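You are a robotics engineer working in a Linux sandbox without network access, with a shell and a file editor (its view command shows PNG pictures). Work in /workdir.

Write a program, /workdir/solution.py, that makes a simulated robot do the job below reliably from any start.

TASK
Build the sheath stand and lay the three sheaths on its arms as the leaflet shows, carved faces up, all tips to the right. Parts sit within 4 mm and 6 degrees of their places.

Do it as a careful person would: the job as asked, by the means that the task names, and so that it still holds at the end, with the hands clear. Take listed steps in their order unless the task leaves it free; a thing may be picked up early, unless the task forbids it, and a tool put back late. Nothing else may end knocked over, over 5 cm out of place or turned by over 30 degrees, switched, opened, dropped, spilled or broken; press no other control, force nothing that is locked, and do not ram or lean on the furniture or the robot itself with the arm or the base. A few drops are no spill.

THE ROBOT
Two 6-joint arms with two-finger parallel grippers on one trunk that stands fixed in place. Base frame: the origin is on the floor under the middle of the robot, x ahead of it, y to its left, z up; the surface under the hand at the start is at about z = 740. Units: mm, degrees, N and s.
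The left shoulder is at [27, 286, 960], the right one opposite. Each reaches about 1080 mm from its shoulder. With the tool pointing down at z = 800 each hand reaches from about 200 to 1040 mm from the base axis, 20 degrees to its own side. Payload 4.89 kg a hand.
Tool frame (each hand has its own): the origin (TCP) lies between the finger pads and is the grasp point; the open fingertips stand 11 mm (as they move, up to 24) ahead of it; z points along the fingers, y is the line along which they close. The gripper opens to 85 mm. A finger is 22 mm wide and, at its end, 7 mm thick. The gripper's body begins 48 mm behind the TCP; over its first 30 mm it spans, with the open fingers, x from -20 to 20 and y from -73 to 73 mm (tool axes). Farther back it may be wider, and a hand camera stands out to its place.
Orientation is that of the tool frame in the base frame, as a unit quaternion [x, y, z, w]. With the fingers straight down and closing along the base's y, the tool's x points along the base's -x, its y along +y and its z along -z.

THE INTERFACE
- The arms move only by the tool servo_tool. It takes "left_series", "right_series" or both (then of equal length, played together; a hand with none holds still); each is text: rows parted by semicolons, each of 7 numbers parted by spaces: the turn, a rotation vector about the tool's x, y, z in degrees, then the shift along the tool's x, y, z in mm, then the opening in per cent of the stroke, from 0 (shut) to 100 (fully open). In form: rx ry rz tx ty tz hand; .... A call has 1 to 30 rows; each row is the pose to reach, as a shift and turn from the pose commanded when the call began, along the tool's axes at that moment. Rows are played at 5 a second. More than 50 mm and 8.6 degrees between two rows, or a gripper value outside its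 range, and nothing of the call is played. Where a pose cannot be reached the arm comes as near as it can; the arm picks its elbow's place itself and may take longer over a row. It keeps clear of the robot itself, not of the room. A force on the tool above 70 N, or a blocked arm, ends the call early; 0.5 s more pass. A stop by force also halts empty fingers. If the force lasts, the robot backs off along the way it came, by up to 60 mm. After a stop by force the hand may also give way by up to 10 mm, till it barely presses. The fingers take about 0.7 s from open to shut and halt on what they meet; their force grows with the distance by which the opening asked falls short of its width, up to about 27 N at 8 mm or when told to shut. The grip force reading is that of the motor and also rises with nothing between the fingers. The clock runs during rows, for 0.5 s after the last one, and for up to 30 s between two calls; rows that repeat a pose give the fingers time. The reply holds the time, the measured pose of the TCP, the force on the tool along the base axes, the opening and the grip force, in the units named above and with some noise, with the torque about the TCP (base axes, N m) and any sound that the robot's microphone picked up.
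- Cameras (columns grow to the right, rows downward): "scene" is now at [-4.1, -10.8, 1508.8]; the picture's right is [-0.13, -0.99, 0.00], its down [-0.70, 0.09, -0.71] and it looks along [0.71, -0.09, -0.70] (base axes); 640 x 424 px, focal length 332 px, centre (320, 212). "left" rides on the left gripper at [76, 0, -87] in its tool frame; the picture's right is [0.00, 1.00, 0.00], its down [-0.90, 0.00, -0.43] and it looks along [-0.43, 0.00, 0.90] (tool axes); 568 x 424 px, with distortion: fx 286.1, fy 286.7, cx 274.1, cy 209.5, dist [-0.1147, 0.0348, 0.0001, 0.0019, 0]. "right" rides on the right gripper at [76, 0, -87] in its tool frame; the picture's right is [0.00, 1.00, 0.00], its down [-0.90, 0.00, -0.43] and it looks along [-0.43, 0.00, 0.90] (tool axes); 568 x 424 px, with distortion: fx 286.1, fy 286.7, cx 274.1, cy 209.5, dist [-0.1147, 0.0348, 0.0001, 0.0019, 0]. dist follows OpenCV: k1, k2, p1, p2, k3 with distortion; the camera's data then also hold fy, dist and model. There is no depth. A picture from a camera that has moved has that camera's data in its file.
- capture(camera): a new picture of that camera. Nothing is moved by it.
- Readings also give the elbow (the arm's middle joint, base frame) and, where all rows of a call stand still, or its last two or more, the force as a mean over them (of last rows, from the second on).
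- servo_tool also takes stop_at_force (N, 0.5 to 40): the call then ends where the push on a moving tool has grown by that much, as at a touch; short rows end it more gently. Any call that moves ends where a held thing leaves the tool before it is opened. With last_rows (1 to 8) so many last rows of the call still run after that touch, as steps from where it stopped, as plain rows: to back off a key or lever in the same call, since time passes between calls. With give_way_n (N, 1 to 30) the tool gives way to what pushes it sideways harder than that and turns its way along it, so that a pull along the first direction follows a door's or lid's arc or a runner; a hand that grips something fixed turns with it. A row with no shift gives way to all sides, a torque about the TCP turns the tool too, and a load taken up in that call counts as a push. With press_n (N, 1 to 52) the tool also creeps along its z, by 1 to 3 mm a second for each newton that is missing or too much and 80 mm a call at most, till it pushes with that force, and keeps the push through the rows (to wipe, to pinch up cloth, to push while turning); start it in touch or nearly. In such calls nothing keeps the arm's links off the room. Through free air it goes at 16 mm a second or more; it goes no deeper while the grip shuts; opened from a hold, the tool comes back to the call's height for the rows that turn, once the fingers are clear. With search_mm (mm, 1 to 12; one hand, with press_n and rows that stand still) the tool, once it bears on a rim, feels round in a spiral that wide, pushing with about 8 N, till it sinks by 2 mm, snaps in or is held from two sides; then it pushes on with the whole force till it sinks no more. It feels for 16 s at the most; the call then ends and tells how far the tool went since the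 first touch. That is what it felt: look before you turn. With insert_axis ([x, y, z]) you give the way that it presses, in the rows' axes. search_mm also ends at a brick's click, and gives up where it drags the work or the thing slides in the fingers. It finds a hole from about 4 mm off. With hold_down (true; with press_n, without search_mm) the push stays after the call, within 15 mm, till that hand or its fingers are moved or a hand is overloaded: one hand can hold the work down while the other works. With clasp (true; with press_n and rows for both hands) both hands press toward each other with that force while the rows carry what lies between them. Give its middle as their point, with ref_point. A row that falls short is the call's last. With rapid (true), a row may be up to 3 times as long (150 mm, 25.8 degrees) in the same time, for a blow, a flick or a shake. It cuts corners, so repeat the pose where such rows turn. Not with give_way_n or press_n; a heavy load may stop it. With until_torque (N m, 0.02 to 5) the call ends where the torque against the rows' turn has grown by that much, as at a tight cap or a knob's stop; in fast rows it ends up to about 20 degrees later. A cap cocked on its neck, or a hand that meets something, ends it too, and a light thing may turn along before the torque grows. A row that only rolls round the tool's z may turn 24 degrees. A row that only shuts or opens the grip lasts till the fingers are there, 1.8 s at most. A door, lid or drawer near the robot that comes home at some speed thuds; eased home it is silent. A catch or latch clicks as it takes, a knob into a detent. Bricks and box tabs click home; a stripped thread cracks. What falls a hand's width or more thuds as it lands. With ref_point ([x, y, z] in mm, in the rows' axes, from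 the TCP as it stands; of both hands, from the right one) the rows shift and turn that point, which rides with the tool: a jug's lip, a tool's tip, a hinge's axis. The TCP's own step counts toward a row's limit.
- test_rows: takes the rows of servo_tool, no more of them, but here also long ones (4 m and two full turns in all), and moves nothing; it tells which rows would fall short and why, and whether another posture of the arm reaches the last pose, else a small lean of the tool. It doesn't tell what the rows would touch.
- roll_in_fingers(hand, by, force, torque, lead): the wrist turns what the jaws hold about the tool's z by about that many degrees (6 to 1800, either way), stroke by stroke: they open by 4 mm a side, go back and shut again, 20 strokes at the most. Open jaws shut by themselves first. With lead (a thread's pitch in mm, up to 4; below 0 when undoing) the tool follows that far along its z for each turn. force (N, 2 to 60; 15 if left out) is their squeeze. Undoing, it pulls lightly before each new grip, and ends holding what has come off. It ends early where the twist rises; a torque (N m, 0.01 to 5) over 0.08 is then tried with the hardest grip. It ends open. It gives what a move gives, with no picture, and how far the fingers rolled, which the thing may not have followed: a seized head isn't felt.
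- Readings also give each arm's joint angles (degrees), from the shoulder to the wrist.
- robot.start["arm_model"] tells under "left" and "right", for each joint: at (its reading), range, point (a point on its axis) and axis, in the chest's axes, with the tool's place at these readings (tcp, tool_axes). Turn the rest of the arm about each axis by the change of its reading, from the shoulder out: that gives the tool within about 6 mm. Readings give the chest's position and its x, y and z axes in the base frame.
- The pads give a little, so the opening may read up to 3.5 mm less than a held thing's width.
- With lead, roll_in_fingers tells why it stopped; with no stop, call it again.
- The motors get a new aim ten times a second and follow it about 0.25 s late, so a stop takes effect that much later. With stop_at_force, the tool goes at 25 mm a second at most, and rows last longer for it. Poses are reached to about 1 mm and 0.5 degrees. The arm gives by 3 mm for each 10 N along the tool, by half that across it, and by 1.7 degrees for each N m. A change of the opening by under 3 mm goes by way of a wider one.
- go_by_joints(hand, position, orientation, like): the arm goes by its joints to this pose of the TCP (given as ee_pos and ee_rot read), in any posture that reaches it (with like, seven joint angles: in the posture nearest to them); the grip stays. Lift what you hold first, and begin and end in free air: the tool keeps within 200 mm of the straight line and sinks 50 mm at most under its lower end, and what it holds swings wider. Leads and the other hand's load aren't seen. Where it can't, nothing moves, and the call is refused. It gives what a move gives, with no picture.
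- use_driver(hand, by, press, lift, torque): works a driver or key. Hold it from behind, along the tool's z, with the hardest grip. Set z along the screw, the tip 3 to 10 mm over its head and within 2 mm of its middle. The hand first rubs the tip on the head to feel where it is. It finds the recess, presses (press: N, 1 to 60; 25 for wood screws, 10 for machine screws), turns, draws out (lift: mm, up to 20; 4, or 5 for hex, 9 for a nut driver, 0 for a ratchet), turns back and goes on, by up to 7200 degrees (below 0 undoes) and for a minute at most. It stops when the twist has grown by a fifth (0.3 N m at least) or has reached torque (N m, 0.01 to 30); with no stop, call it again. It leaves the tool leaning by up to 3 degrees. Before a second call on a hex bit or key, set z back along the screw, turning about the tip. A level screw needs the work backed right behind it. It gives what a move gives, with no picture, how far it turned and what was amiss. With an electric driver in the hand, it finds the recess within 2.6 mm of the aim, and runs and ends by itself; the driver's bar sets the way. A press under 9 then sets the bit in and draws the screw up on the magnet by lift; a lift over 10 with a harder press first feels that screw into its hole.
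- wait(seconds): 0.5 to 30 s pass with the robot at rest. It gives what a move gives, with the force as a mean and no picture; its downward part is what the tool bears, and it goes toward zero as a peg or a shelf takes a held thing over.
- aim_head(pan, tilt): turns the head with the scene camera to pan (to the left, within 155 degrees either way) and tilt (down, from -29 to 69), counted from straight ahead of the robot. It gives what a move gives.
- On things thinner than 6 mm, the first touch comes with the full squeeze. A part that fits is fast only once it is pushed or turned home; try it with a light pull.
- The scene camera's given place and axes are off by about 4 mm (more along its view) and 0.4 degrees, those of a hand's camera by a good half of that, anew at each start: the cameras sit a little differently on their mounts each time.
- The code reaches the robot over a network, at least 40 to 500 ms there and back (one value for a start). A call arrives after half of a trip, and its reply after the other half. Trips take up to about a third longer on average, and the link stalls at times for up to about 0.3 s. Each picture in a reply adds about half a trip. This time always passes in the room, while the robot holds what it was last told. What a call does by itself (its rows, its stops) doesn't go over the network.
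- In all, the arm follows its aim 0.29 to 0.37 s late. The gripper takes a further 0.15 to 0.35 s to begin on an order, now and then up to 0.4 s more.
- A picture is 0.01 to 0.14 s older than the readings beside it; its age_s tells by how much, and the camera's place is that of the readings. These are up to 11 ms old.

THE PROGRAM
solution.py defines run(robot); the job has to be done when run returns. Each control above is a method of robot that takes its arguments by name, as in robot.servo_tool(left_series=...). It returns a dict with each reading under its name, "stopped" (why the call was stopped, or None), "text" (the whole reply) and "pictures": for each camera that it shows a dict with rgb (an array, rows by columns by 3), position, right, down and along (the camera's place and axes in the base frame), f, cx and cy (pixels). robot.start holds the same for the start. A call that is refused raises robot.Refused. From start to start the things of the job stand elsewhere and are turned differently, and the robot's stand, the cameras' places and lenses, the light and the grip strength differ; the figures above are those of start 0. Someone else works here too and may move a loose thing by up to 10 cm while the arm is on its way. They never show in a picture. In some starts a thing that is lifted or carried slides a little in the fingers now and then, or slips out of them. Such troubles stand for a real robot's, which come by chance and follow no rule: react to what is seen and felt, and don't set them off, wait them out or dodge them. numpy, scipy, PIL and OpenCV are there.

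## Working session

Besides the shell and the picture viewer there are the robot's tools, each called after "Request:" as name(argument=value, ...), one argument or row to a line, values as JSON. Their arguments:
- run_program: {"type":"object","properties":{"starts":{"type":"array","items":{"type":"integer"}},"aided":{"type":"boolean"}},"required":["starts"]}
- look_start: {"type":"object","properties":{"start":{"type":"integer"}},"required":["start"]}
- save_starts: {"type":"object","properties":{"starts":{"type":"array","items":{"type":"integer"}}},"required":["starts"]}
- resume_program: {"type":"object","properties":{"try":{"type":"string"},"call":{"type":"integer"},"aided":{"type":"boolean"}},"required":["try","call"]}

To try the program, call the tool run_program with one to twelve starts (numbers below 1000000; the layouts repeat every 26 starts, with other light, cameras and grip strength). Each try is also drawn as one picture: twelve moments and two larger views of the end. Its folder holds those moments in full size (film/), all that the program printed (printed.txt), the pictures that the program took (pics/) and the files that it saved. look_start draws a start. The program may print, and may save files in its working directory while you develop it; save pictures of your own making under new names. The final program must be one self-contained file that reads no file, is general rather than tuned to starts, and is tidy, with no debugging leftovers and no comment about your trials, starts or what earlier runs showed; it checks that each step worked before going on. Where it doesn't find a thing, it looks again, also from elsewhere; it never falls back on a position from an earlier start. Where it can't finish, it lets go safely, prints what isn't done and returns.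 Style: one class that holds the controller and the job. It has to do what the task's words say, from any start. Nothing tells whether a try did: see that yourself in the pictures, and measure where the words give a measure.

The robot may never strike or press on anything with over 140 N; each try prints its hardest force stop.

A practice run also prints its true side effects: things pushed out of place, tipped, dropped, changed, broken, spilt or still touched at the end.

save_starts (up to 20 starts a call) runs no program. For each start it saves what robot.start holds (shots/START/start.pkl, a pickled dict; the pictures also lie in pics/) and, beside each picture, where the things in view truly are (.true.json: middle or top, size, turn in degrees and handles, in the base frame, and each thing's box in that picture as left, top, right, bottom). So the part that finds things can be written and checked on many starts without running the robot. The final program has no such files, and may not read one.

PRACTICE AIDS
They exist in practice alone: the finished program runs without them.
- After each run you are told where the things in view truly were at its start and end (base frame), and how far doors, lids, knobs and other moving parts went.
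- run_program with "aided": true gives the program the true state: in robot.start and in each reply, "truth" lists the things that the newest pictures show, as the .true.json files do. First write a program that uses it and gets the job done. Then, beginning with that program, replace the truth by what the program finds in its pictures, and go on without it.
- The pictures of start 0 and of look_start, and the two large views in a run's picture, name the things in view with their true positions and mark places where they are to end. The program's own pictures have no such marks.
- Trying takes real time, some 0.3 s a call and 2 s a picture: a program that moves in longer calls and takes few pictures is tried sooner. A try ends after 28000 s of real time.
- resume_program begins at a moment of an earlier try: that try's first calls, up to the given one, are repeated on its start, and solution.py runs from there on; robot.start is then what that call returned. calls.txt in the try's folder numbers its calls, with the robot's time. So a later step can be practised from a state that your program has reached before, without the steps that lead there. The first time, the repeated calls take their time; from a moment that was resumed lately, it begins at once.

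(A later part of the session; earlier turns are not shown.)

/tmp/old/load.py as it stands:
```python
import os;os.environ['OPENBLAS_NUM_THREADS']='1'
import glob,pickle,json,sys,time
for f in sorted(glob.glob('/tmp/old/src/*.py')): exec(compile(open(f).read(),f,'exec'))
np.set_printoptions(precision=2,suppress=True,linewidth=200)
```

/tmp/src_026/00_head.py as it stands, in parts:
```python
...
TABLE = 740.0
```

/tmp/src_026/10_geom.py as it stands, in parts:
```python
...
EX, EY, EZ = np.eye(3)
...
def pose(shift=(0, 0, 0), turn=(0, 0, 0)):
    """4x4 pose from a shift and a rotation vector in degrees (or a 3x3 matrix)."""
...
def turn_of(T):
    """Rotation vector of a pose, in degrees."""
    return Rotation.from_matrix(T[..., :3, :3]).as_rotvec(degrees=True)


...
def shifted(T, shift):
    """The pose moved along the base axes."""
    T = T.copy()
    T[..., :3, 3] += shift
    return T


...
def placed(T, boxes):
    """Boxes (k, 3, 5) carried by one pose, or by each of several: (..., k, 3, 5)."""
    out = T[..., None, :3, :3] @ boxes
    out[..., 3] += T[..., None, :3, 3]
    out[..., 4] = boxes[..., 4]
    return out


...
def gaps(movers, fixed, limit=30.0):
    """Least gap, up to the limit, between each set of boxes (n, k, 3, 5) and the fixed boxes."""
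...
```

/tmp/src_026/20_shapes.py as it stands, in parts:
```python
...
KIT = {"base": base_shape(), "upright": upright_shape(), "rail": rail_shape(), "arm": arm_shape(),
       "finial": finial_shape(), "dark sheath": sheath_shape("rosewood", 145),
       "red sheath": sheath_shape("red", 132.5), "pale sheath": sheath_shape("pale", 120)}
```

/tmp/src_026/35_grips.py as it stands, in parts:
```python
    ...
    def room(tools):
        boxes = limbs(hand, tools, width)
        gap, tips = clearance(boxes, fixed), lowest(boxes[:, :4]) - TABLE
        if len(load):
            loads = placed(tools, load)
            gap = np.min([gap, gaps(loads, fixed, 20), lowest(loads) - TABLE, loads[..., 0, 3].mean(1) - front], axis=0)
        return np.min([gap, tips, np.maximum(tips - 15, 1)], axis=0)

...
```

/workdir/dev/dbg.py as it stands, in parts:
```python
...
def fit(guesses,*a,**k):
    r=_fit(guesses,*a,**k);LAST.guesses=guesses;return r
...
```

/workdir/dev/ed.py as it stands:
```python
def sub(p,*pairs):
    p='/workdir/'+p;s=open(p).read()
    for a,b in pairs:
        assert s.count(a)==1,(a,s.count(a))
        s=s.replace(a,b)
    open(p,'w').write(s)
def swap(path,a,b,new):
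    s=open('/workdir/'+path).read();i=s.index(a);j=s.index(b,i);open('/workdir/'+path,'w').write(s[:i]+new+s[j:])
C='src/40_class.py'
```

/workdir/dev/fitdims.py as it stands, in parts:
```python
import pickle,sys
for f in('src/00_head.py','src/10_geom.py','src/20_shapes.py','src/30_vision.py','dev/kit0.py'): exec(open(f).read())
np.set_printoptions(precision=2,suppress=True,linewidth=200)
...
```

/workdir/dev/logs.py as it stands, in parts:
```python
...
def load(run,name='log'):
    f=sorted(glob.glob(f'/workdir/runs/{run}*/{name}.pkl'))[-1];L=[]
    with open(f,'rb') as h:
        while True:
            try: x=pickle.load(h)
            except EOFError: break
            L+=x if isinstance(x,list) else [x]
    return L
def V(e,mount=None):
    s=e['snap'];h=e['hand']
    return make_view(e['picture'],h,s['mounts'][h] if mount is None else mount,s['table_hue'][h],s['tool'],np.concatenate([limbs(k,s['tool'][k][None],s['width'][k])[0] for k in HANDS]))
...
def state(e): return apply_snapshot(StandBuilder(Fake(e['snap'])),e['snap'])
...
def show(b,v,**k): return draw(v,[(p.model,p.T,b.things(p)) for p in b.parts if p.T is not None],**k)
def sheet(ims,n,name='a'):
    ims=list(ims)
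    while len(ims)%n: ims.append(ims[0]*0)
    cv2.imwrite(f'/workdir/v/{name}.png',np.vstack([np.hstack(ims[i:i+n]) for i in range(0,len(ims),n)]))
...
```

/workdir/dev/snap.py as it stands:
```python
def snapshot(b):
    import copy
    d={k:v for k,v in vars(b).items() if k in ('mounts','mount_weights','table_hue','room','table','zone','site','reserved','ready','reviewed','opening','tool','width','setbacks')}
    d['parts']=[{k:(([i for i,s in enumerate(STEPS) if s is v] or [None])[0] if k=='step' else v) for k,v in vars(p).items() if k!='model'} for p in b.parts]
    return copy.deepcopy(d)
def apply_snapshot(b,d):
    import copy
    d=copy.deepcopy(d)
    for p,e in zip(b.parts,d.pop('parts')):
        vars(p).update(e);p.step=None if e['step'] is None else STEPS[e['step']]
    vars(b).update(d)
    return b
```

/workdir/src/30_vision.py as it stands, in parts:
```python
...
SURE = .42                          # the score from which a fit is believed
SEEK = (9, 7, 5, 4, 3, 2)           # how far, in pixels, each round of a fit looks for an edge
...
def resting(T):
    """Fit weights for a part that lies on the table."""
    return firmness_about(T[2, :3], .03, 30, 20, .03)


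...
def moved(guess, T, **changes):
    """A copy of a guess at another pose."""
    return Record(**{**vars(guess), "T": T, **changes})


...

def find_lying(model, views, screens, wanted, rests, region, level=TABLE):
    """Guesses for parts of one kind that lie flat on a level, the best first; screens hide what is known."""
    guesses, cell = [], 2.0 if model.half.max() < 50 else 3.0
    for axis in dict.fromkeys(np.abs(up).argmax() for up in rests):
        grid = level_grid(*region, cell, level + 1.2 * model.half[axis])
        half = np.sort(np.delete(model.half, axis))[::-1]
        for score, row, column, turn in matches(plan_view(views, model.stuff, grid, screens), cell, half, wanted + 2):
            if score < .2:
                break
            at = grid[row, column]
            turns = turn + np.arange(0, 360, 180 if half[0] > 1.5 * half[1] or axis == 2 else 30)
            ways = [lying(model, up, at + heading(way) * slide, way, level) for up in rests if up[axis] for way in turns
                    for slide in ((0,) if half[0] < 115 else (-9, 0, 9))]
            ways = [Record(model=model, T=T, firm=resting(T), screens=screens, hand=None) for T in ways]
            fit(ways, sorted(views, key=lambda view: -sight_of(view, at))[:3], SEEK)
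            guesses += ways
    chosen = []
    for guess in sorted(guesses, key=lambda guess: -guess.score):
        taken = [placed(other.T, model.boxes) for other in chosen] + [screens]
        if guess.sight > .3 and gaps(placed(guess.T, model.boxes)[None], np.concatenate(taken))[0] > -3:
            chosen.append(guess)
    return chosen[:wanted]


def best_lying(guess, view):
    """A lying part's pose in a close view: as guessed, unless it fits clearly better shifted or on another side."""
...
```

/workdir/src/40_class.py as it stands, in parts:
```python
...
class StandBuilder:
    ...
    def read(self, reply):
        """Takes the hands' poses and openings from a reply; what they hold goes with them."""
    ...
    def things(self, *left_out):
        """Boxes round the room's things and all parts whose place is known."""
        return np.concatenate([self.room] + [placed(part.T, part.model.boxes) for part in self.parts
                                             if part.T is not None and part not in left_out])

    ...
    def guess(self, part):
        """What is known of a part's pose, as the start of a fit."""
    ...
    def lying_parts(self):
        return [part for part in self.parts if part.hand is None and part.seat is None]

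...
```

```bash
cd /workdir; export OPENBLAS_NUM_THREADS=1; cat dev/load.py dev/dbg.py; cat > t.py <<'E'
exec(open('/workdir/dev/logs.py').read())
L=load('029_start196');ims=[]
for ks in ((11,12,13,14),(40,41,42,43),(44,45,46)):
    b=state(L[ks[-1]]);views=[V(L[k]) for k in ks];m=KIT['base']
    g=Record(model=m,T=pose((925,5,754),EZ*-123),firm=resting(np.eye(4)),screens=b.things(),hand=None);fit([g],views,SEEK)
    print(ks,'true',g.score,g.T[:3,3],turn_of(g.T),'room',[gaps(placed(g.T,m.boxes)[None],r[None])[0] for r in b.room])
    for p in b.parts:
        if p.T is not None:
            d=gaps(placed(g.T,m.boxes)[None],placed(p.T,p.model.boxes))[0]
            if d<10: print('   ',p.name,p.hand,p.T[:3,3].round(),d)
print(b.room[0])
E
python3 t.py; head -60 runs/029_start196/dbg.txt | cut -c1-220
```

```text
import os;os.environ['OPENBLAS_NUM_THREADS']='1'
import glob,pickle,json,sys,time
for f in sorted(glob.glob('/workdir/src/*.py')): exec(compile(open(f).read(),f,'exec'))
np.set_printoptions(precision=2,suppress=True,linewidth=200)

import pickle,time,traceback
def say(*a): print(*a,file=open('dbg.txt','a'),flush=True)
np.set_printoptions(precision=2,suppress=True,linewidth=250)
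_fit=fit
LAST=Record(guesses=[])
def fit(guesses,*a,**k):
    r=_fit(guesses,*a,**k);LAST.guesses=guesses;return r
_refit=refit
def refit(*a):
    g=_refit(*a);LAST.best=g.score;return g
_ff=find_fallen
def find_fallen(model,views,screens,lump):
    r=_ff(model,views,screens,lump);b=sorted(r,key=lambda g:-g.score)[:1];say('   FALLEN lump',len(lump),lump.mean(0),[(round(g.score,2),g.T[:3,3],g.T[2,:3]) for g in b]);return r
_face=face_up
def face_up(g,v):
    r=_face(g,v)
    if r: say('     face',r)
    return r
def scores(): return ' '.join([f'{g.score:.2f}/{g.sight:.1f}' for g in LAST.guesses if g.sight>.3][:6])
class Tap:
    def __init__(s,robot): s.r=robot;s.start=robot.start;s.Refused=robot.Refused;s.n=0;s.last=None
    def __getattr__(s,name):
        def call(**k):
            s.n+=1;r=getattr(s.r,name)(**k)
            if name=='capture': s.last=r
            return r
        return call
class Dbg(StandBuilder):
    def __init__(s,robot):
        s.truth=[];s.k=0;super().__init__(Tap(robot))
    def at(s): return f"[{s.reply['t']:.0f}s c{s.robot.n} v{s.k} cpu{time.process_time():.0f}]"
    def view(s,hand):
        v=super().view(hand);r=s.robot.last;s.truth=r.get('truth') or [];s.k+=1
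        pickle.dump(dict(picture=r['pictures'][hand],hand=hand,truth=r.get('truth'),t=s.reply['t'],snap=snapshot(s),call=s.robot.n),open('log.pkl','ab'))
        return v
    def advance(s):
        pickle.dump(dict(call=s.robot.n,snap=snapshot(s),v=s.k),open('marks.pkl','ab'))
        try: super().advance()
        except (RuntimeError,s.robot.Refused) as e:
            say('!!!',s.at(),e,[f.name for f in traceback.extract_tb(e.__traceback__)][1:],scores());raise
        except Exception: say(traceback.format_exc());raise
    def recover(s):
        try: super().recover()
        except RuntimeError as e: say('!!! in recover',s.at(),e,[f.name for f in traceback.extract_tb(e.__traceback__)][1:]);raise
        except Exception: say(traceback.format_exc());raise
    def look_for(s,part):
        say('   LOOK FOR',part.name,part.last,s.at());super().look_for(part)
        say('   FOUND',s.at(),None if part.T is None else (part.T[:3,3],part.T[2,:3]),scores())
        if part.T is not None: s.tell(part)
    def nudge(s,part):
        say('   NUDGE',part.name,part.T[:3,3],s.at());super().nudge(part);say('   NUDGED',part.T is None,part.last)
    def shift_stand(s,move,fixed):
        say('   SHIFT',move,s.base.T[:3,3],s.at());r=super().shift_stand(move,fixed);say('   SHIFTED',r,s.base.T[:3,3],s.reply['stopped']);return r
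    def survey(s):
        super().survey();say('survey',s.at(),'missing',[p.name for p in s.missing()],'mounts',*[np.r_[M[:3,3],turn_of(M)] for M in s.mounts.values()],'leaflet',s.room[0][:,3])
    def mount(s,step):
        say('MOUNT',step.name,step.seat[:3,3],s.at());super().mount(step)
    def set_down(s,part,goals):
        say('SET DOWN',part.name,s.at());super().set_down(part,goals)
        if part.T is not None: say('   down at',part.T[:3,3],turn_of(part.T),scores());s.tell(part)
    def slide_base(s,plan):
        say('SLIDE',plan.move,plan.hand,s.at());super().slide_base(plan)
        if s.base.T is not None: say('   slid to',s.base.T[:3,3],turn_of(s.base.T),'wanted',plan.poses[-1][:3,3],turn_of(plan.poses[-1]),scores());s.tell(s.base)
    def rock_in(s,part,step,aim,force):
        r=super().rock_in(part,step,aim,force);D=inverse(s.frame_of(step)@step.seat)@part.T;say('     rocked',D[:3,3],force,s.reply['stopped'] and 'STOP');return r
    def close_on(s,hand,part,place,grip,width):
        say('  close',hand,part.name,s.at(),'grip',grip[:3,3],grip[:3,2],grip[:3,1],scores());s.tell(part)
        super().close_on(hand,part,place,grip,width);say('     width',s.width[hand],'want',round(width,1),'F',s.reply[hand+'_contact_force'])
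    def push(s,hand,shift,force,mm=1.5):
        a=s.tool[hand];r=super().push(hand,shift,force,mm)
        if r or np.linalg.norm(shift)<26: say('     push',round(np.linalg.norm(shift),1),'went',round(apart(a,s.tool[hand])[0],1),'STOP' if r else '','F',s.reply[hand+'_contact_force'])
        return r
    def check_hold(s,part,views):
        a=part.held;r=super().check_hold(part,views);say('     hold',r,f'{LAST.best:.2f}','moved',(inverse(a)@part.held)[:3,3],turn_of(inverse(a)@part.held));return r
    def align(s,part,step):
        super().align(part,step);D=inverse(s.frame_of(step)@step.seat)@part.T
        say('   align',s.at(),scores(),'part',D[:3,3],turn_of(D));s.tell(part)
    def inspect(s,steps,views):
        super().inspect(steps,views);say('   inspect',s.at(),scores())
        for st in steps:
            p=s.sitter(st)
            if p: say('     ',p.name,p.sits,getattr(p,'miss',np.zeros(0)).ravel(),turn_of(inverse(s.base.T@p.seat)@p.T));s.tell(p,True)
    def lose(s,part):
        say('   LOST',part.name,s.at(),scores());super().lose(part)
    def tell(s,part,seat=False):
        near=[t for t in s.truth if part.name.split()[0] in t['name'].split() and np.linalg.norm(part.T[:3,3]-t['centre'])<25]
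        for t in sorted(near,key=lambda t:np.linalg.norm(part.T[:3,3]-t['centre']))[:1]:
            extra=[]
            for b in s.truth:
                if seat and b['name']=='stand base': extra=['true off seat',carry(inverse(pose(b['centre'],EZ*b['yaw'])),np.array(t['centre'],float))-part.seat[:3,3],'dyaw',t['yaw']-b['yaw']]
            say('        truth-mine',t['centre']-part.T[:3,3],'tilt',t['tilt'],*extra)
def records(path):
    L=[]
    with open(path,'rb') as h:
        while True:
            try: L.append(pickle.load(h))
            except EOFError: return L
def restore(robot,run,call):
    import glob
    d=sorted(glob.glob(f'/workdir/runs/{run}*'))[-1]
    m=[m for m in records(d+'/marks.pkl') if m['call']==call][-1];e=records(d+'/log.pkl')[0]
    if 'left_ee_pos' not in robot.start: robot.start=robot.wait(seconds=.5)
    b=apply_snapshot(Dbg(robot),m['snap']);b.read(robot.start);b.robot.n=call
    b.lens=make_view(e['picture'],e['hand'],np.eye(4),None,b.tool,b.arm('left'))
    return b
_righted=righted
def righted(guess,views):
    keep=LAST.guesses;T=_righted(guess,views)
    if apart(T,guess.T)[1]>90 and len(views)<8: say('   RIGHTED',guess.model.stuff,round(guess.score,2),guess.T[:3,3],[round(g.support,1) for g in LAST.guesses[:2]])
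    LAST.guesses=keep
    return T
def run(robot):
    b=Dbg(robot);b.run();say('END',b.at(),[s.name for s in b.undone()])
(11, 12, 13, 14) true 0.8227978204801372 [925.41   5.21 753.99] [   0.02   -0.01 -122.66] room [np.float64(-16.865051569757355), np.float64(30.0), np.float64(30.0)]
(40, 41, 42, 43) true 0.7980821708310673 [925.77   4.78 754.01] [  -0.     -0.01 -122.69] room [np.float64(-17.17099046275999), np.float64(30.0), np.float64(30.0)]
(44, 45, 46) true 0.7882163371929887 [925.6    5.31 754.  ] [   0.     -0.01 -122.64] room [np.float64(-17.03651384099976), np.float64(30.0), np.float64(30.0)]
[[   0.88   -0.13    0.45 1113.64    8.  ]
 [   0.12    0.99    0.06   57.04  218.  ]
 [  -0.45    0.      0.89  875.88  152.5 ]]
     face 1.0
survey [23s c16 v8 cpu28] missing [] mounts [ 2.93 -0.6  -0.26  0.04 -0.16 -0.02] [ 1.37  0.29 -3.38  0.    0.16  0.17] leaflet [1113.64   57.04  875.88]
MOUNT upright [-75.  28. 107.] [23s c16 v8 cpu28]
  close left upright [53s c18 v9 cpu29] grip [-14.14   0.     5.15] [ 0.94  0.   -0.34] [0. 1. 0.] 0.84/0.7 0.54/0.9 0.78/0.6 0.69/0.7
     width 53.9 want 54 F [-0.4, -0.2, -0.1]
     hold False 0.09 moved [0. 0. 0.] [ 0. -0.  0.]
   LOST base [74s c27 v11 cpu49] 0.10/0.7 0.75/0.5 0.58/0.4 0.74/1.0 0.46/0.5
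!!! [74s c27 v11 cpu49] the upright is not seen where it should be ['advance', 'mount', 'mount', 'bring', 'align', 'align'] 0.09/0.5 0.09/0.5 0.11/0.5 0.10/0.5 0.09/0.5 0.07/0.5
   LOOK FOR base [886.12   7.58 754.  ] [99s c29 v11 cpu49]
   FOUND [116s c38 v15 cpu51] None 0.32/0.8 0.26/0.8 0.27/0.8 0.34/0.7 0.28/0.7 0.37/0.7
!!! [189s c72 v32 cpu71] the base was not found ['advance', 'look_around'] 0.18/0.4 0.25/0.3 0.21/0.3 0.20/0.4 0.29/0.4 0.16/0.5
SET DOWN upright [196s c74 v32 cpu72]
     hold False 0.08 moved [0. 0. 0.] [ 0. -0.  0.]
     push 21.0 went 1.8 STOP F [-0.2, -0.9, -1.8]
   down at [730.69 552.44 750.  ] [-110.31   29.71  110.31] 0.82/0.4 0.42/1.0 0.85/0.8
   LOOK FOR base [886.12   7.58 754.  ] [232s c93 v40 cpu82]
   FOUND [256s c103 v44 cpu84] None 0.16/0.8 0.16/0.8 0.17/0.8 0.17/0.8 0.21/0.8 0.16/0.8
SLIDE [-7.67 55.02 32.56] left [288s c117 v49 cpu92]
  close left base [297s c120 v50 cpu93] grip [-105.2    22.71   21.66] [ 0.    0.5  -0.87] [-1.  0.  0.] 0.47/0.7
        truth-mine [ 9.48 17.85  0.01] tilt 0
     push 28.4 went 11.3 STOP F [0.3, -0.7, 2.3]
!!! [305s c125 v50 cpu93] the fingers met something on their way to the base ['advance', 'prepare_site', 'slide_base', 'slide_base', 'take', 'close_on', 'close_on'] 0.47/0.7
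   inspect [325s c140 v56 cpu95] 0.44/1.0 0.44/1.0
SLIDE [-24.52  31.71  22.61] left [325s c140 v56 cpu95]
  close left base [333s c143 v57 cpu96] grip [-105.2    22.71   21.66] [ 0.    0.5  -0.87] [-1.  0.  0.] 0.46/0.6
        truth-mine [ 9.39 17.84  0.01] tilt 0
     push 29.6 went 12.0 STOP F [1.8, -1.3, 2.6]
!!! [339s c146 v57 cpu96] the fingers met something on their way to the base ['advance', 'prepare_site', 'slide_base', 'slide_base', 'take', 'close_on', 'close_on'] 0.46/0.6
   inspect [358s c161 v63 cpu98] 0.44/1.0 0.44/1.0
SLIDE [-9.64 31.74 32.67] left [358s c161 v63 cpu99]
  close left base [367s c164 v64 cpu100] grip [-105.2    22.71   21.66] [ 0.    0.5  -0.87] [-1.  0.  0.] 0.46/0.6
        truth-mine [10.57 17.02  0.02] tilt 0
     push 28.3 went 10.6 STOP F [0.5, -0.2, 0.7]
!!! [374s c168 v64 cpu100] the fingers met something on their way to the base ['advance', 'prepare_site', 'slide_base', 'slide_base', 'take', 'close_on', 'close_on'] 0.46/0.6
   inspect [395s c183 v70 cpu102] 0.44/1.0 0.44/1.0
SLIDE [-24.8   11.77  32.66] left [395s c183 v70 cpu103]
  close left base [404s c186 v71 cpu104] grip [-105.2    22.71   21.66] [ 0.    0.5  -0.87] [-1.  0.  0.] 0.48/0.6
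        truth-mine [10.27 17.07  0.03] tilt 0
     push 27.2 went 10.1 STOP F [0.1, -1.3, 3.0]
!!! [414s c192 v71 cpu104] the fingers met something on their way to the base ['advance', 'prepare_site', 'slide_base', 'slide_base', 'take', 'close_on', 'close_on'] 0.48/0.6
   inspect [436s c207 v77 cpu106] 0.44/1.0 0.44/1.0
SLIDE [-24.72  31.85  42.63] left [436s c207 v77 cpu107]
  close left base [444s c210 v78 cpu108] grip [-105.2    22.71   21.66] [ 0.    0.5  -0.87] [-1.  0.  0.] 0.47/0.6
        truth-mine [10.29 17.24  0.03] tilt 0
     push 28.1 went 10.4 STOP F [0.9, -1.6, 1.5]
!!! [452s c214 v78 cpu108] the fingers met something on their way to the base ['advance', 'prepare_site', 'slide_base', 'slide_base', 'take', 'close_on', 'close_on'] 0.47/0.6
   inspect [473s c229 v84 cpu109] 0.44/1.0 0.44/1.0
SLIDE [-9.76 11.89 42.67] left [473s c229 v84 cpu110]
  close left base [481s c232 v85 cpu111] grip [-105.2    22.71   21.66] [ 0.    0.5  -0.87] [-1.  0.  0.] 0.47/0.6
        truth-mine [10.24 17.1   0.04] tilt 0
     push 28.0 went 10.8 STOP F [0.7, -1.7, 2.1]
!!! [489s c237 v85 cpu111] the fingers met something on their way to the base ['advance', 'prepare_site', 'slide_base', 'slide_base', 'take', 'close_on', 'close_on'] 0.47/0.6
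   inspect [508s c252 v91 cpu113] 0.45/1.0 0.45/1.0
SLIDE [-9.82 31.96 32.69] left [508s c252 v91 cpu114]
  close left base [517s c255 v92 cpu115] grip [-105.2    22.71   21.66] [ 0.    0.5  -0.87] [-1.  0.  0.] 0.47/0.6
        truth-mine [10.21 16.72  0.04] tilt 0
     push 27.8 went 11.2 STOP F [0.7, 0.0, 2.2]
!!! [526s c260 v92 cpu115] the fingers met something on their way to the base ['advance', 'prepare_site', 'slide_base', 'slide_base', 'take', 'close_on', 'close_on'] 0.47/0.6
   inspect [545s c275 v98 cpu117] 0.44/1.0 0.44/1.0
SLIDE [-24.72  52.05  32.66] left [545s c275 v98 cpu118]
```

```bash
cd /workdir; export OPENBLAS_NUM_THREADS=1; cat src/35_grips.py | sed -n 1,238p; cat > t.py <<'E'
exec(open('/workdir/dev/logs.py').read())
L=load('029_start196');ims=[]
e=L[8];b=state(e);v=V(e)
print([ (t['name'],t['centre'],t['yaw']) for t in e['truth']])
for p in b.parts:
    if p.name=='upright':
        print(p.T[:3,3],p.T[:3,2])
        g=b.guess(p);T=best_lying(g,v);print('best',T[:3,3],g.score,g.support,g.sight)
        along=g.T[:3,p.model.half.argmax()]*(1,1,0)
        rs=[moved(g,shifted(g.T,along*a),firm=resting(g.T)) for a in range(-104,105,8)]
        t=time.time();fit(rs,[v],SEEK);print(time.time()-t)
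        for r in rs: print('   ',r.T[:3,3],round(r.score,2),round(r.support,1),round(r.sight,2))
sheet([show(b,v)],1)
E
python3 t.py
```

```text
# ---------------------------------------------------------------- grips and paths

DEPTH = 12.0                        # how far the fingertips reach past the point that they pinch
PLAY = 12.0                         # how much wider than a part the fingers open
STANDOFF = 60.0                     # how far behind its grip a hand stops to look
LIFT = np.array([(0, 0, 20), (0, 0, 45)])


def backed(tools, distance):
    """Tool poses moved back along their own z."""
    return shifted(tools, -tools[..., :3, 2] * np.asarray(distance)[..., None])


def lowest(boxes):
    return (boxes[..., 2, 3] - (np.abs(boxes[..., 2, :3]) * boxes[..., 4]).sum(-1)).min(-1)


def subset(grips, index):
    return Record(tools=grips.tools[index], widths=grips.widths[index], costs=grips.costs[index])


@lru_cache(maxsize=None)
def grips_of(name):
    """Every way to pinch a part: the tool's poses in its frame, the widths, and how poor each grip is."""
    model, found = KIT[name], []
    for axis, width, points in model.pinches:
        slanted = axis.max() < 1
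        for point, side, turn in product(points, (1, -1), range(0, 360, 10)):
            z = pose(turn=axis * turn)[:3, :3] @ (EX if slanted else np.roll(axis, 1))
            found.append((facing(z, axis * side, point + z * (DEPTH - fingertip(width))), width,
                          (np.linalg.norm(point - model.balance) / 40) ** 2 + 8 * slanted))
    grips = Record(**{key: np.array(column) for key, column in zip(("tools", "widths", "costs"), zip(*found))})
    opened, shut = hands_at(grips.tools, grips.widths + PLAY), hands_at(grips.tools, grips.widths)
    grips = subset(grips, (gaps(opened, model.boxes, 3) > 2) & (gaps(shut[:, 4:], model.boxes, 3) > 0))
    count = len(model.twins) if len(model.twins) > 2 else 1
    return Record(tools=(model.twins[:count, None] @ grips.tools).reshape(-1, 4, 4),
                  widths=np.tile(grips.widths, count), costs=np.tile(grips.costs, count))


def grips_from_above(name, T):
    """The grips on a part at T that come from above, drawn back till the fingertips clear the table or the base."""
    grips = grips_of(name)
    tools, levels = T @ grips.tools, TABLE + np.array([[0], [2 * KIT["base"].half[2]]])
    steep, tips = -tools[:, 2, 2], lowest(hands_at(tools, grips.widths)[:, :4])
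    back = np.maximum(levels + 1.5 - tips, 0) / np.maximum(steep, .01)
    usable = (back < DEPTH + 2) & (steep > [[.6], [.25]])
    grips, back = subset(grips, np.nonzero(usable)[1]), back[usable]
    grips.tools, grips.costs = backed(grips.tools, back), grips.costs * 4 + (back / 9) ** 2
    return grips


def way_out(part, fixed):
    """Shifts by which a lying part comes free: straight up, or else low, out from under what is above it."""
    def squeeze(way):
        shifts = np.concatenate([np.linspace(a, b, 4) for a, b in zip([0 * EZ, *way], way)])
        room = gaps(placed(np.array([shifted(part.T, shift) for shift in shifts]), part.model.boxes), fixed, 4)
        return max(room[0] - room.min(), 2)

    turns = sorted(range(0, 360, 30), key=lambda turn: abs(turn - 180))
    return min([LIFT] + [np.outer((0, 35, 70, 70), heading(turn)) + np.outer((4, 4, 4, 45), EZ) for turn in turns],
               key=squeeze)


def pokes(spots):
    """Tool poses, turned and tilted in many ways, with the lower edge of the shut fingertips at one of the spots."""
    tools = np.array([pose(turn=EZ * turn) @ pose(turn=EY * tilt) @ facing(-EZ, EY)
                      @ pose((-11 * np.sign(tilt), 0, -fingertip(0)))
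                      for turn in range(0, 360, 20) for tilt in range(-68, 69, 15)])
    return np.concatenate([shifted(tools, spot) for spot in spots])


def spots_behind(part, move):
    """Places for a fingertip that is to push a lying part along."""
    points, back = carry(part.T, part.model.points), -unit(move)
    middle = carry(part.T, part.model.balance)
    reach = ((points - middle) @ back)[np.abs((points - middle) @ np.cross(EZ, back)) < 11].max()
    return [(*(middle + back * (reach + gap))[:2], points[:, 2].min() + 2) for gap in (17, 30)]


def spots_on(part):
    """Places along the top of a lying part for a fingertip that is to draw it along."""
    points, long = carry(part.T, part.model.points), part.T[:3, part.model.half.argmax()] * part.model.half.max()
    return [(*spot[:2], points[np.hypot(*(points - spot).T[:2]) < 30, 2].max())
            for spot in part.T[:3, 3] + np.outer((0, -.4, .4, -.8, .8), long)]


def clearance(boxes, fixed, limit=20.0):
    """Gap between each set of limbs and the fixed boxes or the table, less a margin for all but the fingers."""
    return np.min([gaps(boxes[:, :4], fixed, limit), gaps(boxes[:, 4:-5], fixed, limit + 2) - 2,
                   gaps(boxes[:, -5:], fixed, limit + 8) - 8, lowest(boxes[:, 4:]) - TABLE - 5], axis=0)


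def room_at(hand, tools, widths, fixed, limit=20.0):
    """An arm's clearance at each tool pose; far below 0 where that is out of reach or in the table."""
    boxes = limbs(hand, tools, widths)
    possible = (leeway(joints(hand, tools)) > 0) & (lowest(boxes[:, :4]) > TABLE)
    return np.where(possible, clearance(boxes, fixed, limit), -99)


def strain(hand, tools, widths, way, fixed, costs, enough=40, least=1.0):
    """The costs plus a charge for each tight place; infinite where there is less than the least room.

    At each pose the hand has to come or go along its fingers while they are open, and along the
    shifts of the way while they are shut. Only the most promising poses are examined.
    """
    ends = [tools, backed(tools, STANDOFF), shifted(tools, way[-1])]
    slack = np.min([leeway(joints(hand, end)) for end in ends], axis=0)
    costs = np.where(slack > 1 + least, costs + 8 / np.maximum(slack, 1), np.inf)
    order = np.argsort(costs)[:np.isfinite(costs).sum()]
    result = np.full(len(costs), np.inf)
    for start in range(0, min(len(order), 6000), 150):
        index, gap = order[start:start + 150], 20.0
        for shift, back, extra in ([(0, b, PLAY) for b in (0, 20, 40, STANDOFF)] + [(s, 0, 0) for s in (0, *way)]):
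            if len(index):
                poses = backed(shifted(tools[index], shift), back)
                gap = np.minimum(gap, room_at(hand, poses, widths[index] + extra, fixed))
                index, gap = index[gap > least], gap[gap > least]
        result[index] = costs[index] + 10 / (gap + 1)
        if np.isfinite(result).sum() >= enough:
            break
    return result


def crowding(grips, grip, width):
    """The grips' costs, with a charge for coming near the other hand, which has a grip on the same part."""
    other = np.concatenate([hands_at(backed(grip, back), width + extra)
                            for back, extra in ((0, 0), (0, PLAY), (30, PLAY), (STANDOFF, PLAY))])
    gap = np.min([gaps(hands_at(backed(grips.tools, back), grips.widths + PLAY), other, 40)
                  for back in (0, STANDOFF)], axis=0)
    return np.where(gap > 12, grips.costs + 40 / np.maximum(gap, 1), np.inf)


def effort(a, b):
    """Rough seconds that an arm needs between two sets of joint angles."""
    return np.linalg.norm((a - b) * (1.6, 1.6, 1.2, 1, 1, .8), axis=-1) / 40


def sweep(hand, a, b, mm, degrees):
    """Tool poses from one set of joint angles to another, in steps no longer than those given."""
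    probe = posture(hand, np.linspace(a, b, 13))[0]
    far, turn = apart(probe[:-1], probe[1:])
    count = max(int(np.ceil(12 * max(far.max() / mm, turn.max() / degrees))), 1)
    return posture(hand, np.linspace(a, b, count + 1))[0]


def straight(A, B, mm=40.0, degrees=7.5):
    """Tool poses along the straight line from A to B, without A."""
    far, turn = apart(A, B)
    count = max(int(np.ceil(max(far / mm, turn / degrees))), 1)
    return [between(A, B, (k + 1) / count) for k in range(count)]


def slides(T, moves, count):
    """Poses (n, count, 4, 4) of a part that slides from T by each move (x, y, turn); the shift is done early."""
    shares = np.linspace(0, 1, count)
    turns = Rotation.from_rotvec(np.outer(moves[:, 2, None] * shares, EZ), degrees=True).as_matrix()
    poses = np.tile(T, (len(moves), count, 1, 1))
    poses[..., :3, :3] = turns.reshape(-1, count, 3, 3) @ T[:3, :3]
    poses[..., :2, 3] += moves[:, None, :2] * np.minimum(2.5 * shares, 1)[:, None]
    return poses


def grazes(ways, fixed):
    """Which ways, each a row of boxes, come near the fixed boxes, and nearer than they begin."""
    return gaps(ways, fixed, 20) < gaps(ways[:, :1], fixed, 20) - 2


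def route(hand, start, goal, width, fixed, margin, load=(), front=0, lane=0):
    """Tool poses of a free way from start to goal for a hand, or None.

    Its load, boxes in the tool's frame, is kept over the table, which begins at x = front. As far as
    can be it goes low and along x = lane, where a fall does least harm.
    """
    def room(tools):
        boxes = limbs(hand, tools, width)
        gap, tips = clearance(boxes, fixed), lowest(boxes[:, :4]) - TABLE
        if len(load):
            loads = placed(tools, load)
            gap = np.min([gap, gaps(loads, fixed, 20), lowest(loads) - TABLE, loads[..., 0, 3].mean(1) - front], axis=0)
        return np.min([gap, tips, np.maximum(tips - 15, 1)], axis=0)

    def free(a, b):
        tools = sweep(hand, a, b, 12, 4)
        ways = [np.add(*apart(end, tools)) for end in (start, goal)]
        needed = np.minimum(margin, np.min([gap - 1 + way / 8 for gap, way in zip(end_gaps, ways)], axis=0))
        return (room(tools) >= needed).all()

    end_gaps = np.minimum(room(np.array([start, goal])), 10)
    side, halfway = MIRROR[hand][1, 1], between(start, goal, .5)
    stops = [start, goal]
    stops += [shifted(backed(end, back), shift) for end in (start, goal) for back in (0, 70)
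              for shift in ((0, 0, 0), (0, 0, 50), (0, 0, 130), (0, 0, 240), (-70, 0, 40), (-30, 120 * side, 90))]
    if margin < 15:
        stops += [shifted(end, heading(turn) * 80) for end in (start, goal) for turn in range(0, 360, 45)]
        stops += [backed(end, back) for end in (start, goal) for back in (35, 130)]
    stops += [shifted(halfway, (x, 0, z)) for x in (0, -90) for z in (80, 200)]
    stops += [pose((x, y * side, 1080), end[:3, :3])
              for x, y in product((600, 710), (150, 400)) for end in (start, goal, PARKED[hand])]
    for turned, end, height in product((start, halfway, goal), (start, goal), (45, 90)) if len(load) else ():
        boxes, y = placed(turned, load), placed(end, load)[:, 1, 3].mean()
        floor = lowest(np.concatenate([boxes, hands_at(turned, width)]))
        stops.append(shifted(turned, np.subtract((lane, y, TABLE + height), (*boxes[:, :2, 3].mean(0), floor))))
    q = joints(hand, np.array(stops))
    q = q[(leeway(q) > 1) & (room(np.array(stops)) > min(margin, 5)) | (np.arange(len(q)) < 2)]
    lengths, known = effort(q[:, None], q) + .3, set()
    if len(load):
        loads = placed(posture(hand, np.linspace(q[:, None], q[None], 7)[1::2].reshape(-1, 6))[0], load)
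        peril = np.abs(lowest(loads) - TABLE) / 100 * (1 + ((loads[..., 0, 3].mean(1) - lane) / 100) ** 2)
        lengths *= 1 + peril.reshape(3, len(q), len(q)).mean(0)
    for _ in range(900):
        before = dijkstra(lengths, indices=1, return_predecessors=True)[1]
        if before[0] < 0:
            return None
        path = [0]
        while path[-1] != 1:
            path.append(before[path[-1]])
        for i, j in zip(path, path[1:]):
            if (i, j) not in known and not free(q[i], q[j]):
                lengths[i, j] = lengths[j, i] = np.inf
                break
            known.add((i, j))
        else:
            return [T for i, j in zip(path, path[1:]) for T in sweep(hand, q[i], q[j], 42, 7.6)[1:]]
    return None


def camera_at(hand, place, turn, pitch):
    """Tool pose that has its camera at the place, turned about the vertical and pitched forward from straight down.

    The figures are those for the left hand; the right hand gets the mirror image.
    """
    T = pose(turn=EZ * turn) @ pose(turn=-EY * pitch) @ facing(-EZ, EY)
    return MIRROR[hand] @ shifted(T, place - carry(T, CAMERA[:3, 3])) @ MIRROR[hand]


PARKED = {hand: camera_at(hand, (480, 380, 1160), 0, 5) for hand in HANDS}
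[('stand base', [886.0, 7.0, 754.0], -93.0), ('stand upright', [721.0, 225.0, 750.0], 105.0), ('brass finial', [918.0, 398.0, 755.0], 94.0), ('stand arm', [666.0, 118.0, 751.0], -88.0), ('stand arm', [749.0, 52.0, 751.0], 79.0), ('stand arm', [656.0, 43.0, 751.0], -143.0), ('stand upright', [753.0, 336.0, 750.0], 92.0), ('brass finial', [986.0, 317.0, 755.0], 148.0), ('stand arm', [679.0, -27.0, 751.0], -89.0), ('stand arm', [719.0, -80.0, 751.0], -50.0), ('stand arm', [830.0, -154.0, 751.0], -78.0), ('stand rail', [704.0, 464.0, 753.0], -27.0), ('dark finished sheath', [813.0, -444.0, 750.0], -167.0), ('red finished sheath', [781.0, -216.0, 750.0], -176.0), ('pale finished sheath', [871.0, -319.0, 750.0], 7.0), ('stand leaflet', [1135.0, 63.0, 873.0], -82.0)]
[754.06 335.33 750.01] [0.99 0.16 0.  ]
best [754.31 335.33 750.02] 0.8445743867847151 117.84433855078859 0.6772873230607148
0.44693732261657715
    [652.11 319.13 750.02] 0.53 42.0 0.51
    [660.54 320.47 750.02] 0.55 48.1 0.54
    [666.48 321.4  750.02] 0.55 51.1 0.57
    [674.84 322.74 750.02] 0.57 56.6 0.6
    [683.05 324.04 750.02] 0.59 62.4 0.62
    [689.88 325.11 750.02] 0.61 68.2 0.65
    [698.91 326.55 750.02] 0.62 74.1 0.68
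    [706.89 327.81 750.02] 0.63 78.9 0.7
    [714.56 329.03 750.02] 0.64 84.2 0.73
    [721.92 330.19 750.02] 0.65 88.3 0.76
    [733.48 332.03 750.02] 0.69 95.5 0.75
    [738.45 332.82 750.02] 0.71 99.1 0.74
    [747.63 334.28 750.02] 0.79 105.8 0.67
    [754.31 335.34 750.02] 0.84 117.8 0.68
    [762.63 336.66 750.02] 0.75 101.8 0.7
    [772.1  338.16 750.02] 0.72 99.8 0.73
    [778.62 339.19 750.02] 0.66 85.5 0.72
    [786.26 340.41 750.02] 0.65 79.8 0.69
    [793.99 341.63 750.02] 0.65 75.9 0.66
    [801.75 342.87 750.02] 0.63 70.4 0.64
    [810.85 344.32 750.02] 0.62 65.3 0.61
    [819.08 345.64 750.02] 0.59 58.2 0.58
    [826.57 346.82 750.02] 0.58 53.7 0.56
    [832.64 347.81 750.02] 0.57 49.7 0.54
    [842.65 349.41 750.02] 0.58 45.0 0.49
    [850.96 350.78 750.02] 0.57 40.0 0.45
    [855.82 351.52 750.02] 0.55 36.7 0.44
[779.92 227.7  750.01] [ 1.   -0.03  0.  ]
best [776.91 224.52 750.01] 0.5438380290142545 48.993799526993165 0.8791597504127775
0.34305548667907715
    [673.77 227.64 750.02] 0.67 45.5 0.57
    [682.33 227.36 750.02] 0.65 47.5 0.6
    [688.04 227.18 750.02] 0.66 49.4 0.62
    [697.41 226.9  750.02] 0.69 55.0 0.65
    [706.6  226.63 750.02] 0.7 59.3 0.69
    [711.51 226.47 750.02] 0.7 60.7 0.7
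    [720.45 226.2  750.02] 0.73 66.9 0.73
    [728.94 225.95 750.02] 0.87 91.2 0.76
    [737.05 225.71 750.02] 0.71 70.8 0.79
    [741.69 225.57 750.02] 0.69 67.7 0.8
    [751.39 225.28 750.02] 0.65 65.4 0.85
    [762.94 224.93 750.02] 0.58 57.0 0.9
    [767.3  224.8  750.02] 0.55 52.7 0.92
    [775.86 224.54 750.02] 0.54 48.8 0.9
    [787.   224.22 750.02] 0.53 44.6 0.83
    [791.99 224.08 750.02] 0.54 43.9 0.79
    [800.84 223.8  750.02] 0.53 39.7 0.76
    [809.13 223.55 750.01] 0.5 35.4 0.74
    [816.72 223.34 750.01] 0.49 31.9 0.71
    [826.32 223.04 750.01] 0.46 27.2 0.67
    [832.42 222.86 750.01] 0.45 24.4 0.65
    [841.45 222.61 750.01] 0.42 20.5 0.62
    [849.28 222.43 750.01] 0.41 17.6 0.59
    [858.75 222.12 750.01] 0.39 14.0 0.55
    [865.38 221.86 750.01] 0.36 11.0 0.53
    [872.26 221.55 750.01] 0.35 8.9 0.5
    [880.43 221.3  750.01] 0.34 7.1 0.44
```

```bash
cd /workdir; export OPENBLAS_NUM_THREADS=1; cp -r src dev/src_029; cat > t2.py <<'E'
exec(open('/workdir/dev/ed.py').read())
sub('src/30_vision.py',
('''def find_lying(model, views, screens, wanted, rests, region, level=TABLE):
''','''def slid(guess, views):
    """The fitted guess for a lying part, unless it fits clearly better farther along its length.

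    The long edges agree anywhere along it, so a fit can come to rest short of the ends.
    """
    along, reach = guess.T[:3, guess.model.half.argmax()] * (1, 1, 0), guess.model.half.max()
    rivals = [moved(guess, shifted(guess.T, along * far), firm=resting(guess.T)) for far in np.arange(-reach, reach, 7)]
    fit(rivals, views, SEEK)
    best = max(rivals, key=lambda rival: rival.support)
    return best if best.score > guess.score + .08 and best.support > guess.support else guess


def find_lying(model, views, screens, wanted, rests, region, level=TABLE):
'''))
E
python3 t2.py; cat > dev/slid_eval.py <<'E'
exec(open('/workdir/dev/logs.py').read())
tot=0
for d in sys.argv[1:]:
    L=load(d);n=0;low=0
    for k,e in enumerate(L):
        if k<8 or not e['truth']: continue
        b=state(e)
        if any(p.hand for p in b.parts): continue
        v=V(e);parts=[p for p in b.lying_parts() if p.T is not None];gs=[b.guess(p) for p in parts];fit(gs,[v],SEEK)
        for p,g in zip(parts,gs):
            if g.sight>.5 and g.score>SURE*.8:
                n+=1;low+=g.score<.65
                if g.score>=.72: continue
                r=slid(g,[v])
                if r is not g:
                    ts=[np.array(t['centre']) for t in e['truth'] if p.name.split()[0] in t['name'].split()]
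                    err=lambda T:min([np.linalg.norm(T[:3,3]-t) for t in ts],default=99)
                    print(d,k,p.name,'score %.2f>%.2f sup %.0f>%.0f sight %.2f>%.2f err %.1f>%.1f prior %.1f'%(g.score,r.score,g.support,r.support,g.sight,r.sight,err(g.T),err(r.T),err(p.T)),flush=True)
    print(d,'checked',n,'low',low,flush=True)
E
ls runs/*/log.pkl | wc -l; ls -d runs/02[5789]*; (timeout 500 python3 dev/slid_eval.py 029_start196 029_start191 029_start192 029_start193 029_start194 029_start195 > v/s1.txt &  timeout 500 python3 dev/slid_eval.py 028_start178 028_start179 028_start180 028_start181 028_start182 028_start183 > v/s2.txt; wait); cat v/s1.txt v/s2.txt | cut -c1-150 | head -120
```

```text
48
runs/025_start152
runs/025_start153
runs/025_start154
runs/025_start155
runs/025_start156
runs/025_start157
runs/025_start158
runs/025_start159
runs/025_start160
runs/025_start164
runs/025_start165
runs/025_start166
runs/027_start140
runs/027_start154
runs/027_start173
runs/027_start188
runs/028_start178
runs/028_start179
runs/028_start180
runs/028_start181
runs/028_start182
runs/028_start183
runs/028_start184
runs/028_start185
runs/028_start186
runs/028_start187
runs/028_start189
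runs/028_start190
runs/029_start191
runs/029_start192
runs/029_start193
runs/029_start194
runs/029_start195
runs/029_start196
runs/029_start197
runs/029_start198
runs/029_start200
runs/029_start201
runs/029_start202
runs/029_start203
029_start196 8 upright score 0.54>0.87 sup 49>91 sight 0.88>0.76 err 55.9>8.0 prior 59.0
029_start196 33 upright score 0.42>0.87 sup 33>90 sight 1.00>0.76 err 64.1>0.5 prior 65.0
029_start196 34 upright score 0.42>0.81 sup 49>167 sight 1.00>1.00 err 63.6>0.3 prior 64.1
029_start196 47 upright score 0.63>0.85 sup 68>163 sight 0.61>0.97 err 66.1>0.9 prior 63.3
029_start196 49 base score 0.47>0.72 sup 38>90 sight 0.66>0.71 err 20.3>1.6 prior 23.5
029_start196 50 base score 0.50>0.78 sup 50>100 sight 0.86>0.70 err 19.6>1.0 prior 20.2
029_start196 50 upright score 0.40>0.80 sup 44>163 sight 1.00>1.00 err 68.5>0.1 prior 69.0
029_start196 51 base score 0.46>0.88 sup 44>129 sight 0.85>0.83 err 18.5>0.3 prior 20.2
029_start196 52 base score 0.50>0.79 sup 59>144 sight 1.00>0.99 err 19.9>0.8 prior 20.2
029_start196 53 base score 0.41>0.89 sup 39>154 sight 1.00>0.99 err 20.2>0.7 prior 20.2
029_start196 54 base score 0.55>0.79 sup 62>115 sight 0.68>0.70 err 15.7>0.5 prior 20.2
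029_start196 55 base score 0.38>0.84 sup 22>87 sight 0.68>0.59 err 25.9>1.0 prior 20.2
029_start196 56 base score 0.47>0.72 sup 35>84 sight 0.59>0.66 err 20.2>1.8 prior 19.7
029_start196 57 base score 0.50>0.78 sup 51>103 sight 0.85>0.72 err 19.4>1.9 prior 19.8
029_start196 57 upright score 0.41>0.81 sup 46>167 sight 1.00>1.00 err 65.9>0.2 prior 66.7
029_start196 58 base score 0.47>0.88 sup 48>133 sight 0.88>0.86 err 17.7>1.4 prior 19.8
029_start196 59 base score 0.51>0.78 sup 60>142 sight 1.00>0.99 err 19.9>1.5 prior 19.8
029_start196 60 base score 0.41>0.88 sup 40>154 sight 1.00>0.99 err 20.0>1.4 prior 19.8
029_start196 61 base score 0.55>0.79 sup 62>111 sight 0.67>0.68 err 15.1>1.7 prior 19.8
029_start196 62 base score 0.39>0.85 sup 24>88 sight 0.66>0.59 err 25.8>0.8 prior 19.8
029_start196 63 base score 0.46>0.70 sup 35>83 sight 0.62>0.68 err 20.0>0.6 prior 19.4
029_start196 64 base score 0.51>0.78 sup 52>103 sight 0.85>0.73 err 19.1>1.8 prior 20.0
029_start196 64 upright score 0.40>0.81 sup 43>164 sight 1.00>1.00 err 66.2>0.6 prior 66.0
029_start196 65 base score 0.47>0.89 sup 45>128 sight 0.84>0.82 err 17.8>1.3 prior 20.0
029_start196 66 base score 0.51>0.80 sup 61>144 sight 1.00>0.98 err 19.6>1.2 prior 20.0
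029_start196 67 base score 0.41>0.89 sup 39>155 sight 1.00>0.99 err 20.1>1.3 prior 20.0
029_start196 68 base score 0.55>0.79 sup 63>115 sight 0.69>0.70 err 15.5>1.8 prior 20.0
029_start196 69 base score 0.37>0.81 sup 20>82 sight 0.65>0.59 err 25.4>0.6 prior 20.0
029_start196 70 base score 0.48>0.73 sup 37>86 sight 0.59>0.66 err 19.9>0.9 prior 19.3
029_start196 71 base score 0.49>0.77 sup 49>101 sight 0.86>0.71 err 19.4>1.9 prior 19.9
029_start196 71 upright score 0.40>0.81 sup 46>166 sight 1.00>1.00 err 66.6>0.2 prior 66.8
029_start196 72 base score 0.46>0.89 sup 42>125 sight 0.82>0.79 err 18.1>0.9 prior 19.9
029_start196 73 base score 0.50>0.79 sup 58>143 sight 1.00>0.99 err 19.5>1.4 prior 19.9
029_start196 74 base score 0.41>0.89 sup 40>156 sight 1.00>0.99 err 20.1>1.3 prior 19.9
029_start196 75 base score 0.55>0.78 sup 61>111 sight 0.67>0.69 err 15.1>1.7 prior 19.9
029_start196 76 base score 0.38>0.83 sup 23>92 sight 0.68>0.61 err 25.5>0.5 prior 19.9
029_start196 77 base score 0.47>0.74 sup 36>87 sight 0.59>0.65 err 20.1>0.9 prior 19.5
029_start196 78 base score 0.50>0.78 sup 50>102 sight 0.85>0.72 err 19.6>1.7 prior 20.1
029_start196 78 upright score 0.41>0.81 sup 48>166 sight 1.00>1.00 err 65.0>0.3 prior 65.8
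029_start196 79 base score 0.47>0.88 sup 46>132 sight 0.87>0.85 err 17.7>1.3 prior 20.1
029_start196 80 base score 0.51>0.79 sup 60>144 sight 1.00>0.98 err 19.6>1.1 prior 20.1
029_start196 81 base score 0.41>0.89 sup 39>157 sight 1.00>0.99 err 20.1>1.2 prior 20.1
029_start196 82 base score 0.56>0.80 sup 64>117 sight 0.68>0.70 err 15.0>1.7 prior 20.1
029_start196 83 base score 0.39>0.86 sup 25>89 sight 0.67>0.59 err 25.3>1.0 prior 20.1
029_start196 84 base score 0.47>0.74 sup 36>88 sight 0.59>0.67 err 19.9>1.0 prior 19.5
029_start196 85 base score 0.50>0.78 sup 50>102 sight 0.85>0.72 err 19.5>1.6 prior 19.9
029_start196 85 upright score 0.41>0.82 sup 48>169 sight 1.00>1.00 err 63.9>0.3 prior 64.0
029_start196 86 base score 0.48>0.88 sup 48>130 sight 0.86>0.83 err 18.1>1.1 prior 19.9
029_start196 87 base score 0.51>0.79 sup 61>144 sight 1.00>0.99 err 19.7>1.1 prior 19.9
029_start196 88 base score 0.41>0.89 sup 39>154 sight 1.00>0.98 err 19.9>1.2 prior 19.9
029_start196 89 base score 0.55>0.80 sup 63>116 sight 0.68>0.70 err 15.6>1.3 prior 19.9
029_start196 90 base score 0.38>0.83 sup 22>86 sight 0.66>0.59 err 25.3>0.7 prior 19.9
029_start196 91 base score 0.47>0.68 sup 35>77 sight 0.59>0.66 err 19.6>1.0 prior 19.5
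029_start196 92 base score 0.50>0.78 sup 49>100 sight 0.84>0.70 err 19.6>1.4 prior 19.6
029_start196 92 upright score 0.41>0.81 sup 48>166 sight 1.00>1.00 err 63.2>0.3 prior 63.1
029_start196 93 base score 0.45>0.88 sup 43>128 sight 0.85>0.82 err 18.0>0.9 prior 19.6
029_start196 94 base score 0.50>0.79 sup 60>144 sight 1.00>0.99 err 19.9>1.2 prior 19.6
029_start196 95 base score 0.41>0.89 sup 39>156 sight 1.00>0.99 err 20.6>1.0 prior 19.6
029_start196 96 base score 0.55>0.79 sup 62>112 sight 0.67>0.69 err 15.4>1.7 prior 19.6
029_start196 97 base score 0.41>0.87 sup 28>91 sight 0.66>0.59 err 25.5>0.9 prior 19.6
029_start196 98 base score 0.47>0.71 sup 37>84 sight 0.62>0.68 err 19.9>0.7 prior 19.6
029_start196 99 base score 0.50>0.78 sup 49>101 sight 0.84>0.71 err 19.5>1.6 prior 19.9
029_start196 99 upright score 0.41>0.81 sup 48>165 sight 1.00>1.00 err 63.3>0.1 prior 62.7
029_start196 100 base score 0.46>0.88 sup 45>127 sight 0.85>0.82 err 17.6>1.3 prior 19.9
029_start196 101 base score 0.45>0.79 sup 52>144 sight 1.00>0.98 err 19.7>1.0 prior 19.9
029_start196 102 base score 0.41>0.89 sup 39>155 sight 1.00>0.99 err 20.0>1.3 prior 19.9
029_start196 103 base score 0.55>0.79 sup 63>115 sight 0.69>0.70 err 15.6>1.5 prior 19.9
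029_start196 104 base score 0.39>0.84 sup 26>92 sight 0.70>0.61 err 25.1>1.0 prior 19.9
029_start196 checked 470 low 149
029_start191 13 arm score 0.60>0.73 sup 36>49 sight 1.00>1.00 err 2.2>0.7 prior 3.2
029_start191 checked 135 low 28
029_start192 104 dark sheath score 0.40>0.55 sup 26>50 sight 0.77>0.77 err 0.7>0.1 prior 1.5
029_start192 checked 95 low 10
029_start193 79 red sheath score 0.64>0.75 sup 49>61 sight 0.52>0.52 err 0.9>0.9 prior 2.1
029_start193 checked 106 low 17
029_start194 checked 119 low 19
029_start195 checked 107 low 28
028_start178 63 arm score 0.58>0.73 sup 23>56 sight 1.00>1.00 err 2.2>2.2 prior 3.3
028_start178 checked 147 low 38
028_start179 checked 107 low 21
028_start180 checked 98 low 15
028_start181 checked 104 low 20
028_start182 60 arm score 0.63>0.80 sup 58>88 sight 0.83>0.96 err 8.2>0.9 prior 7.4
028_start182 checked 99 low 17
028_start183 checked 110 low 17
```

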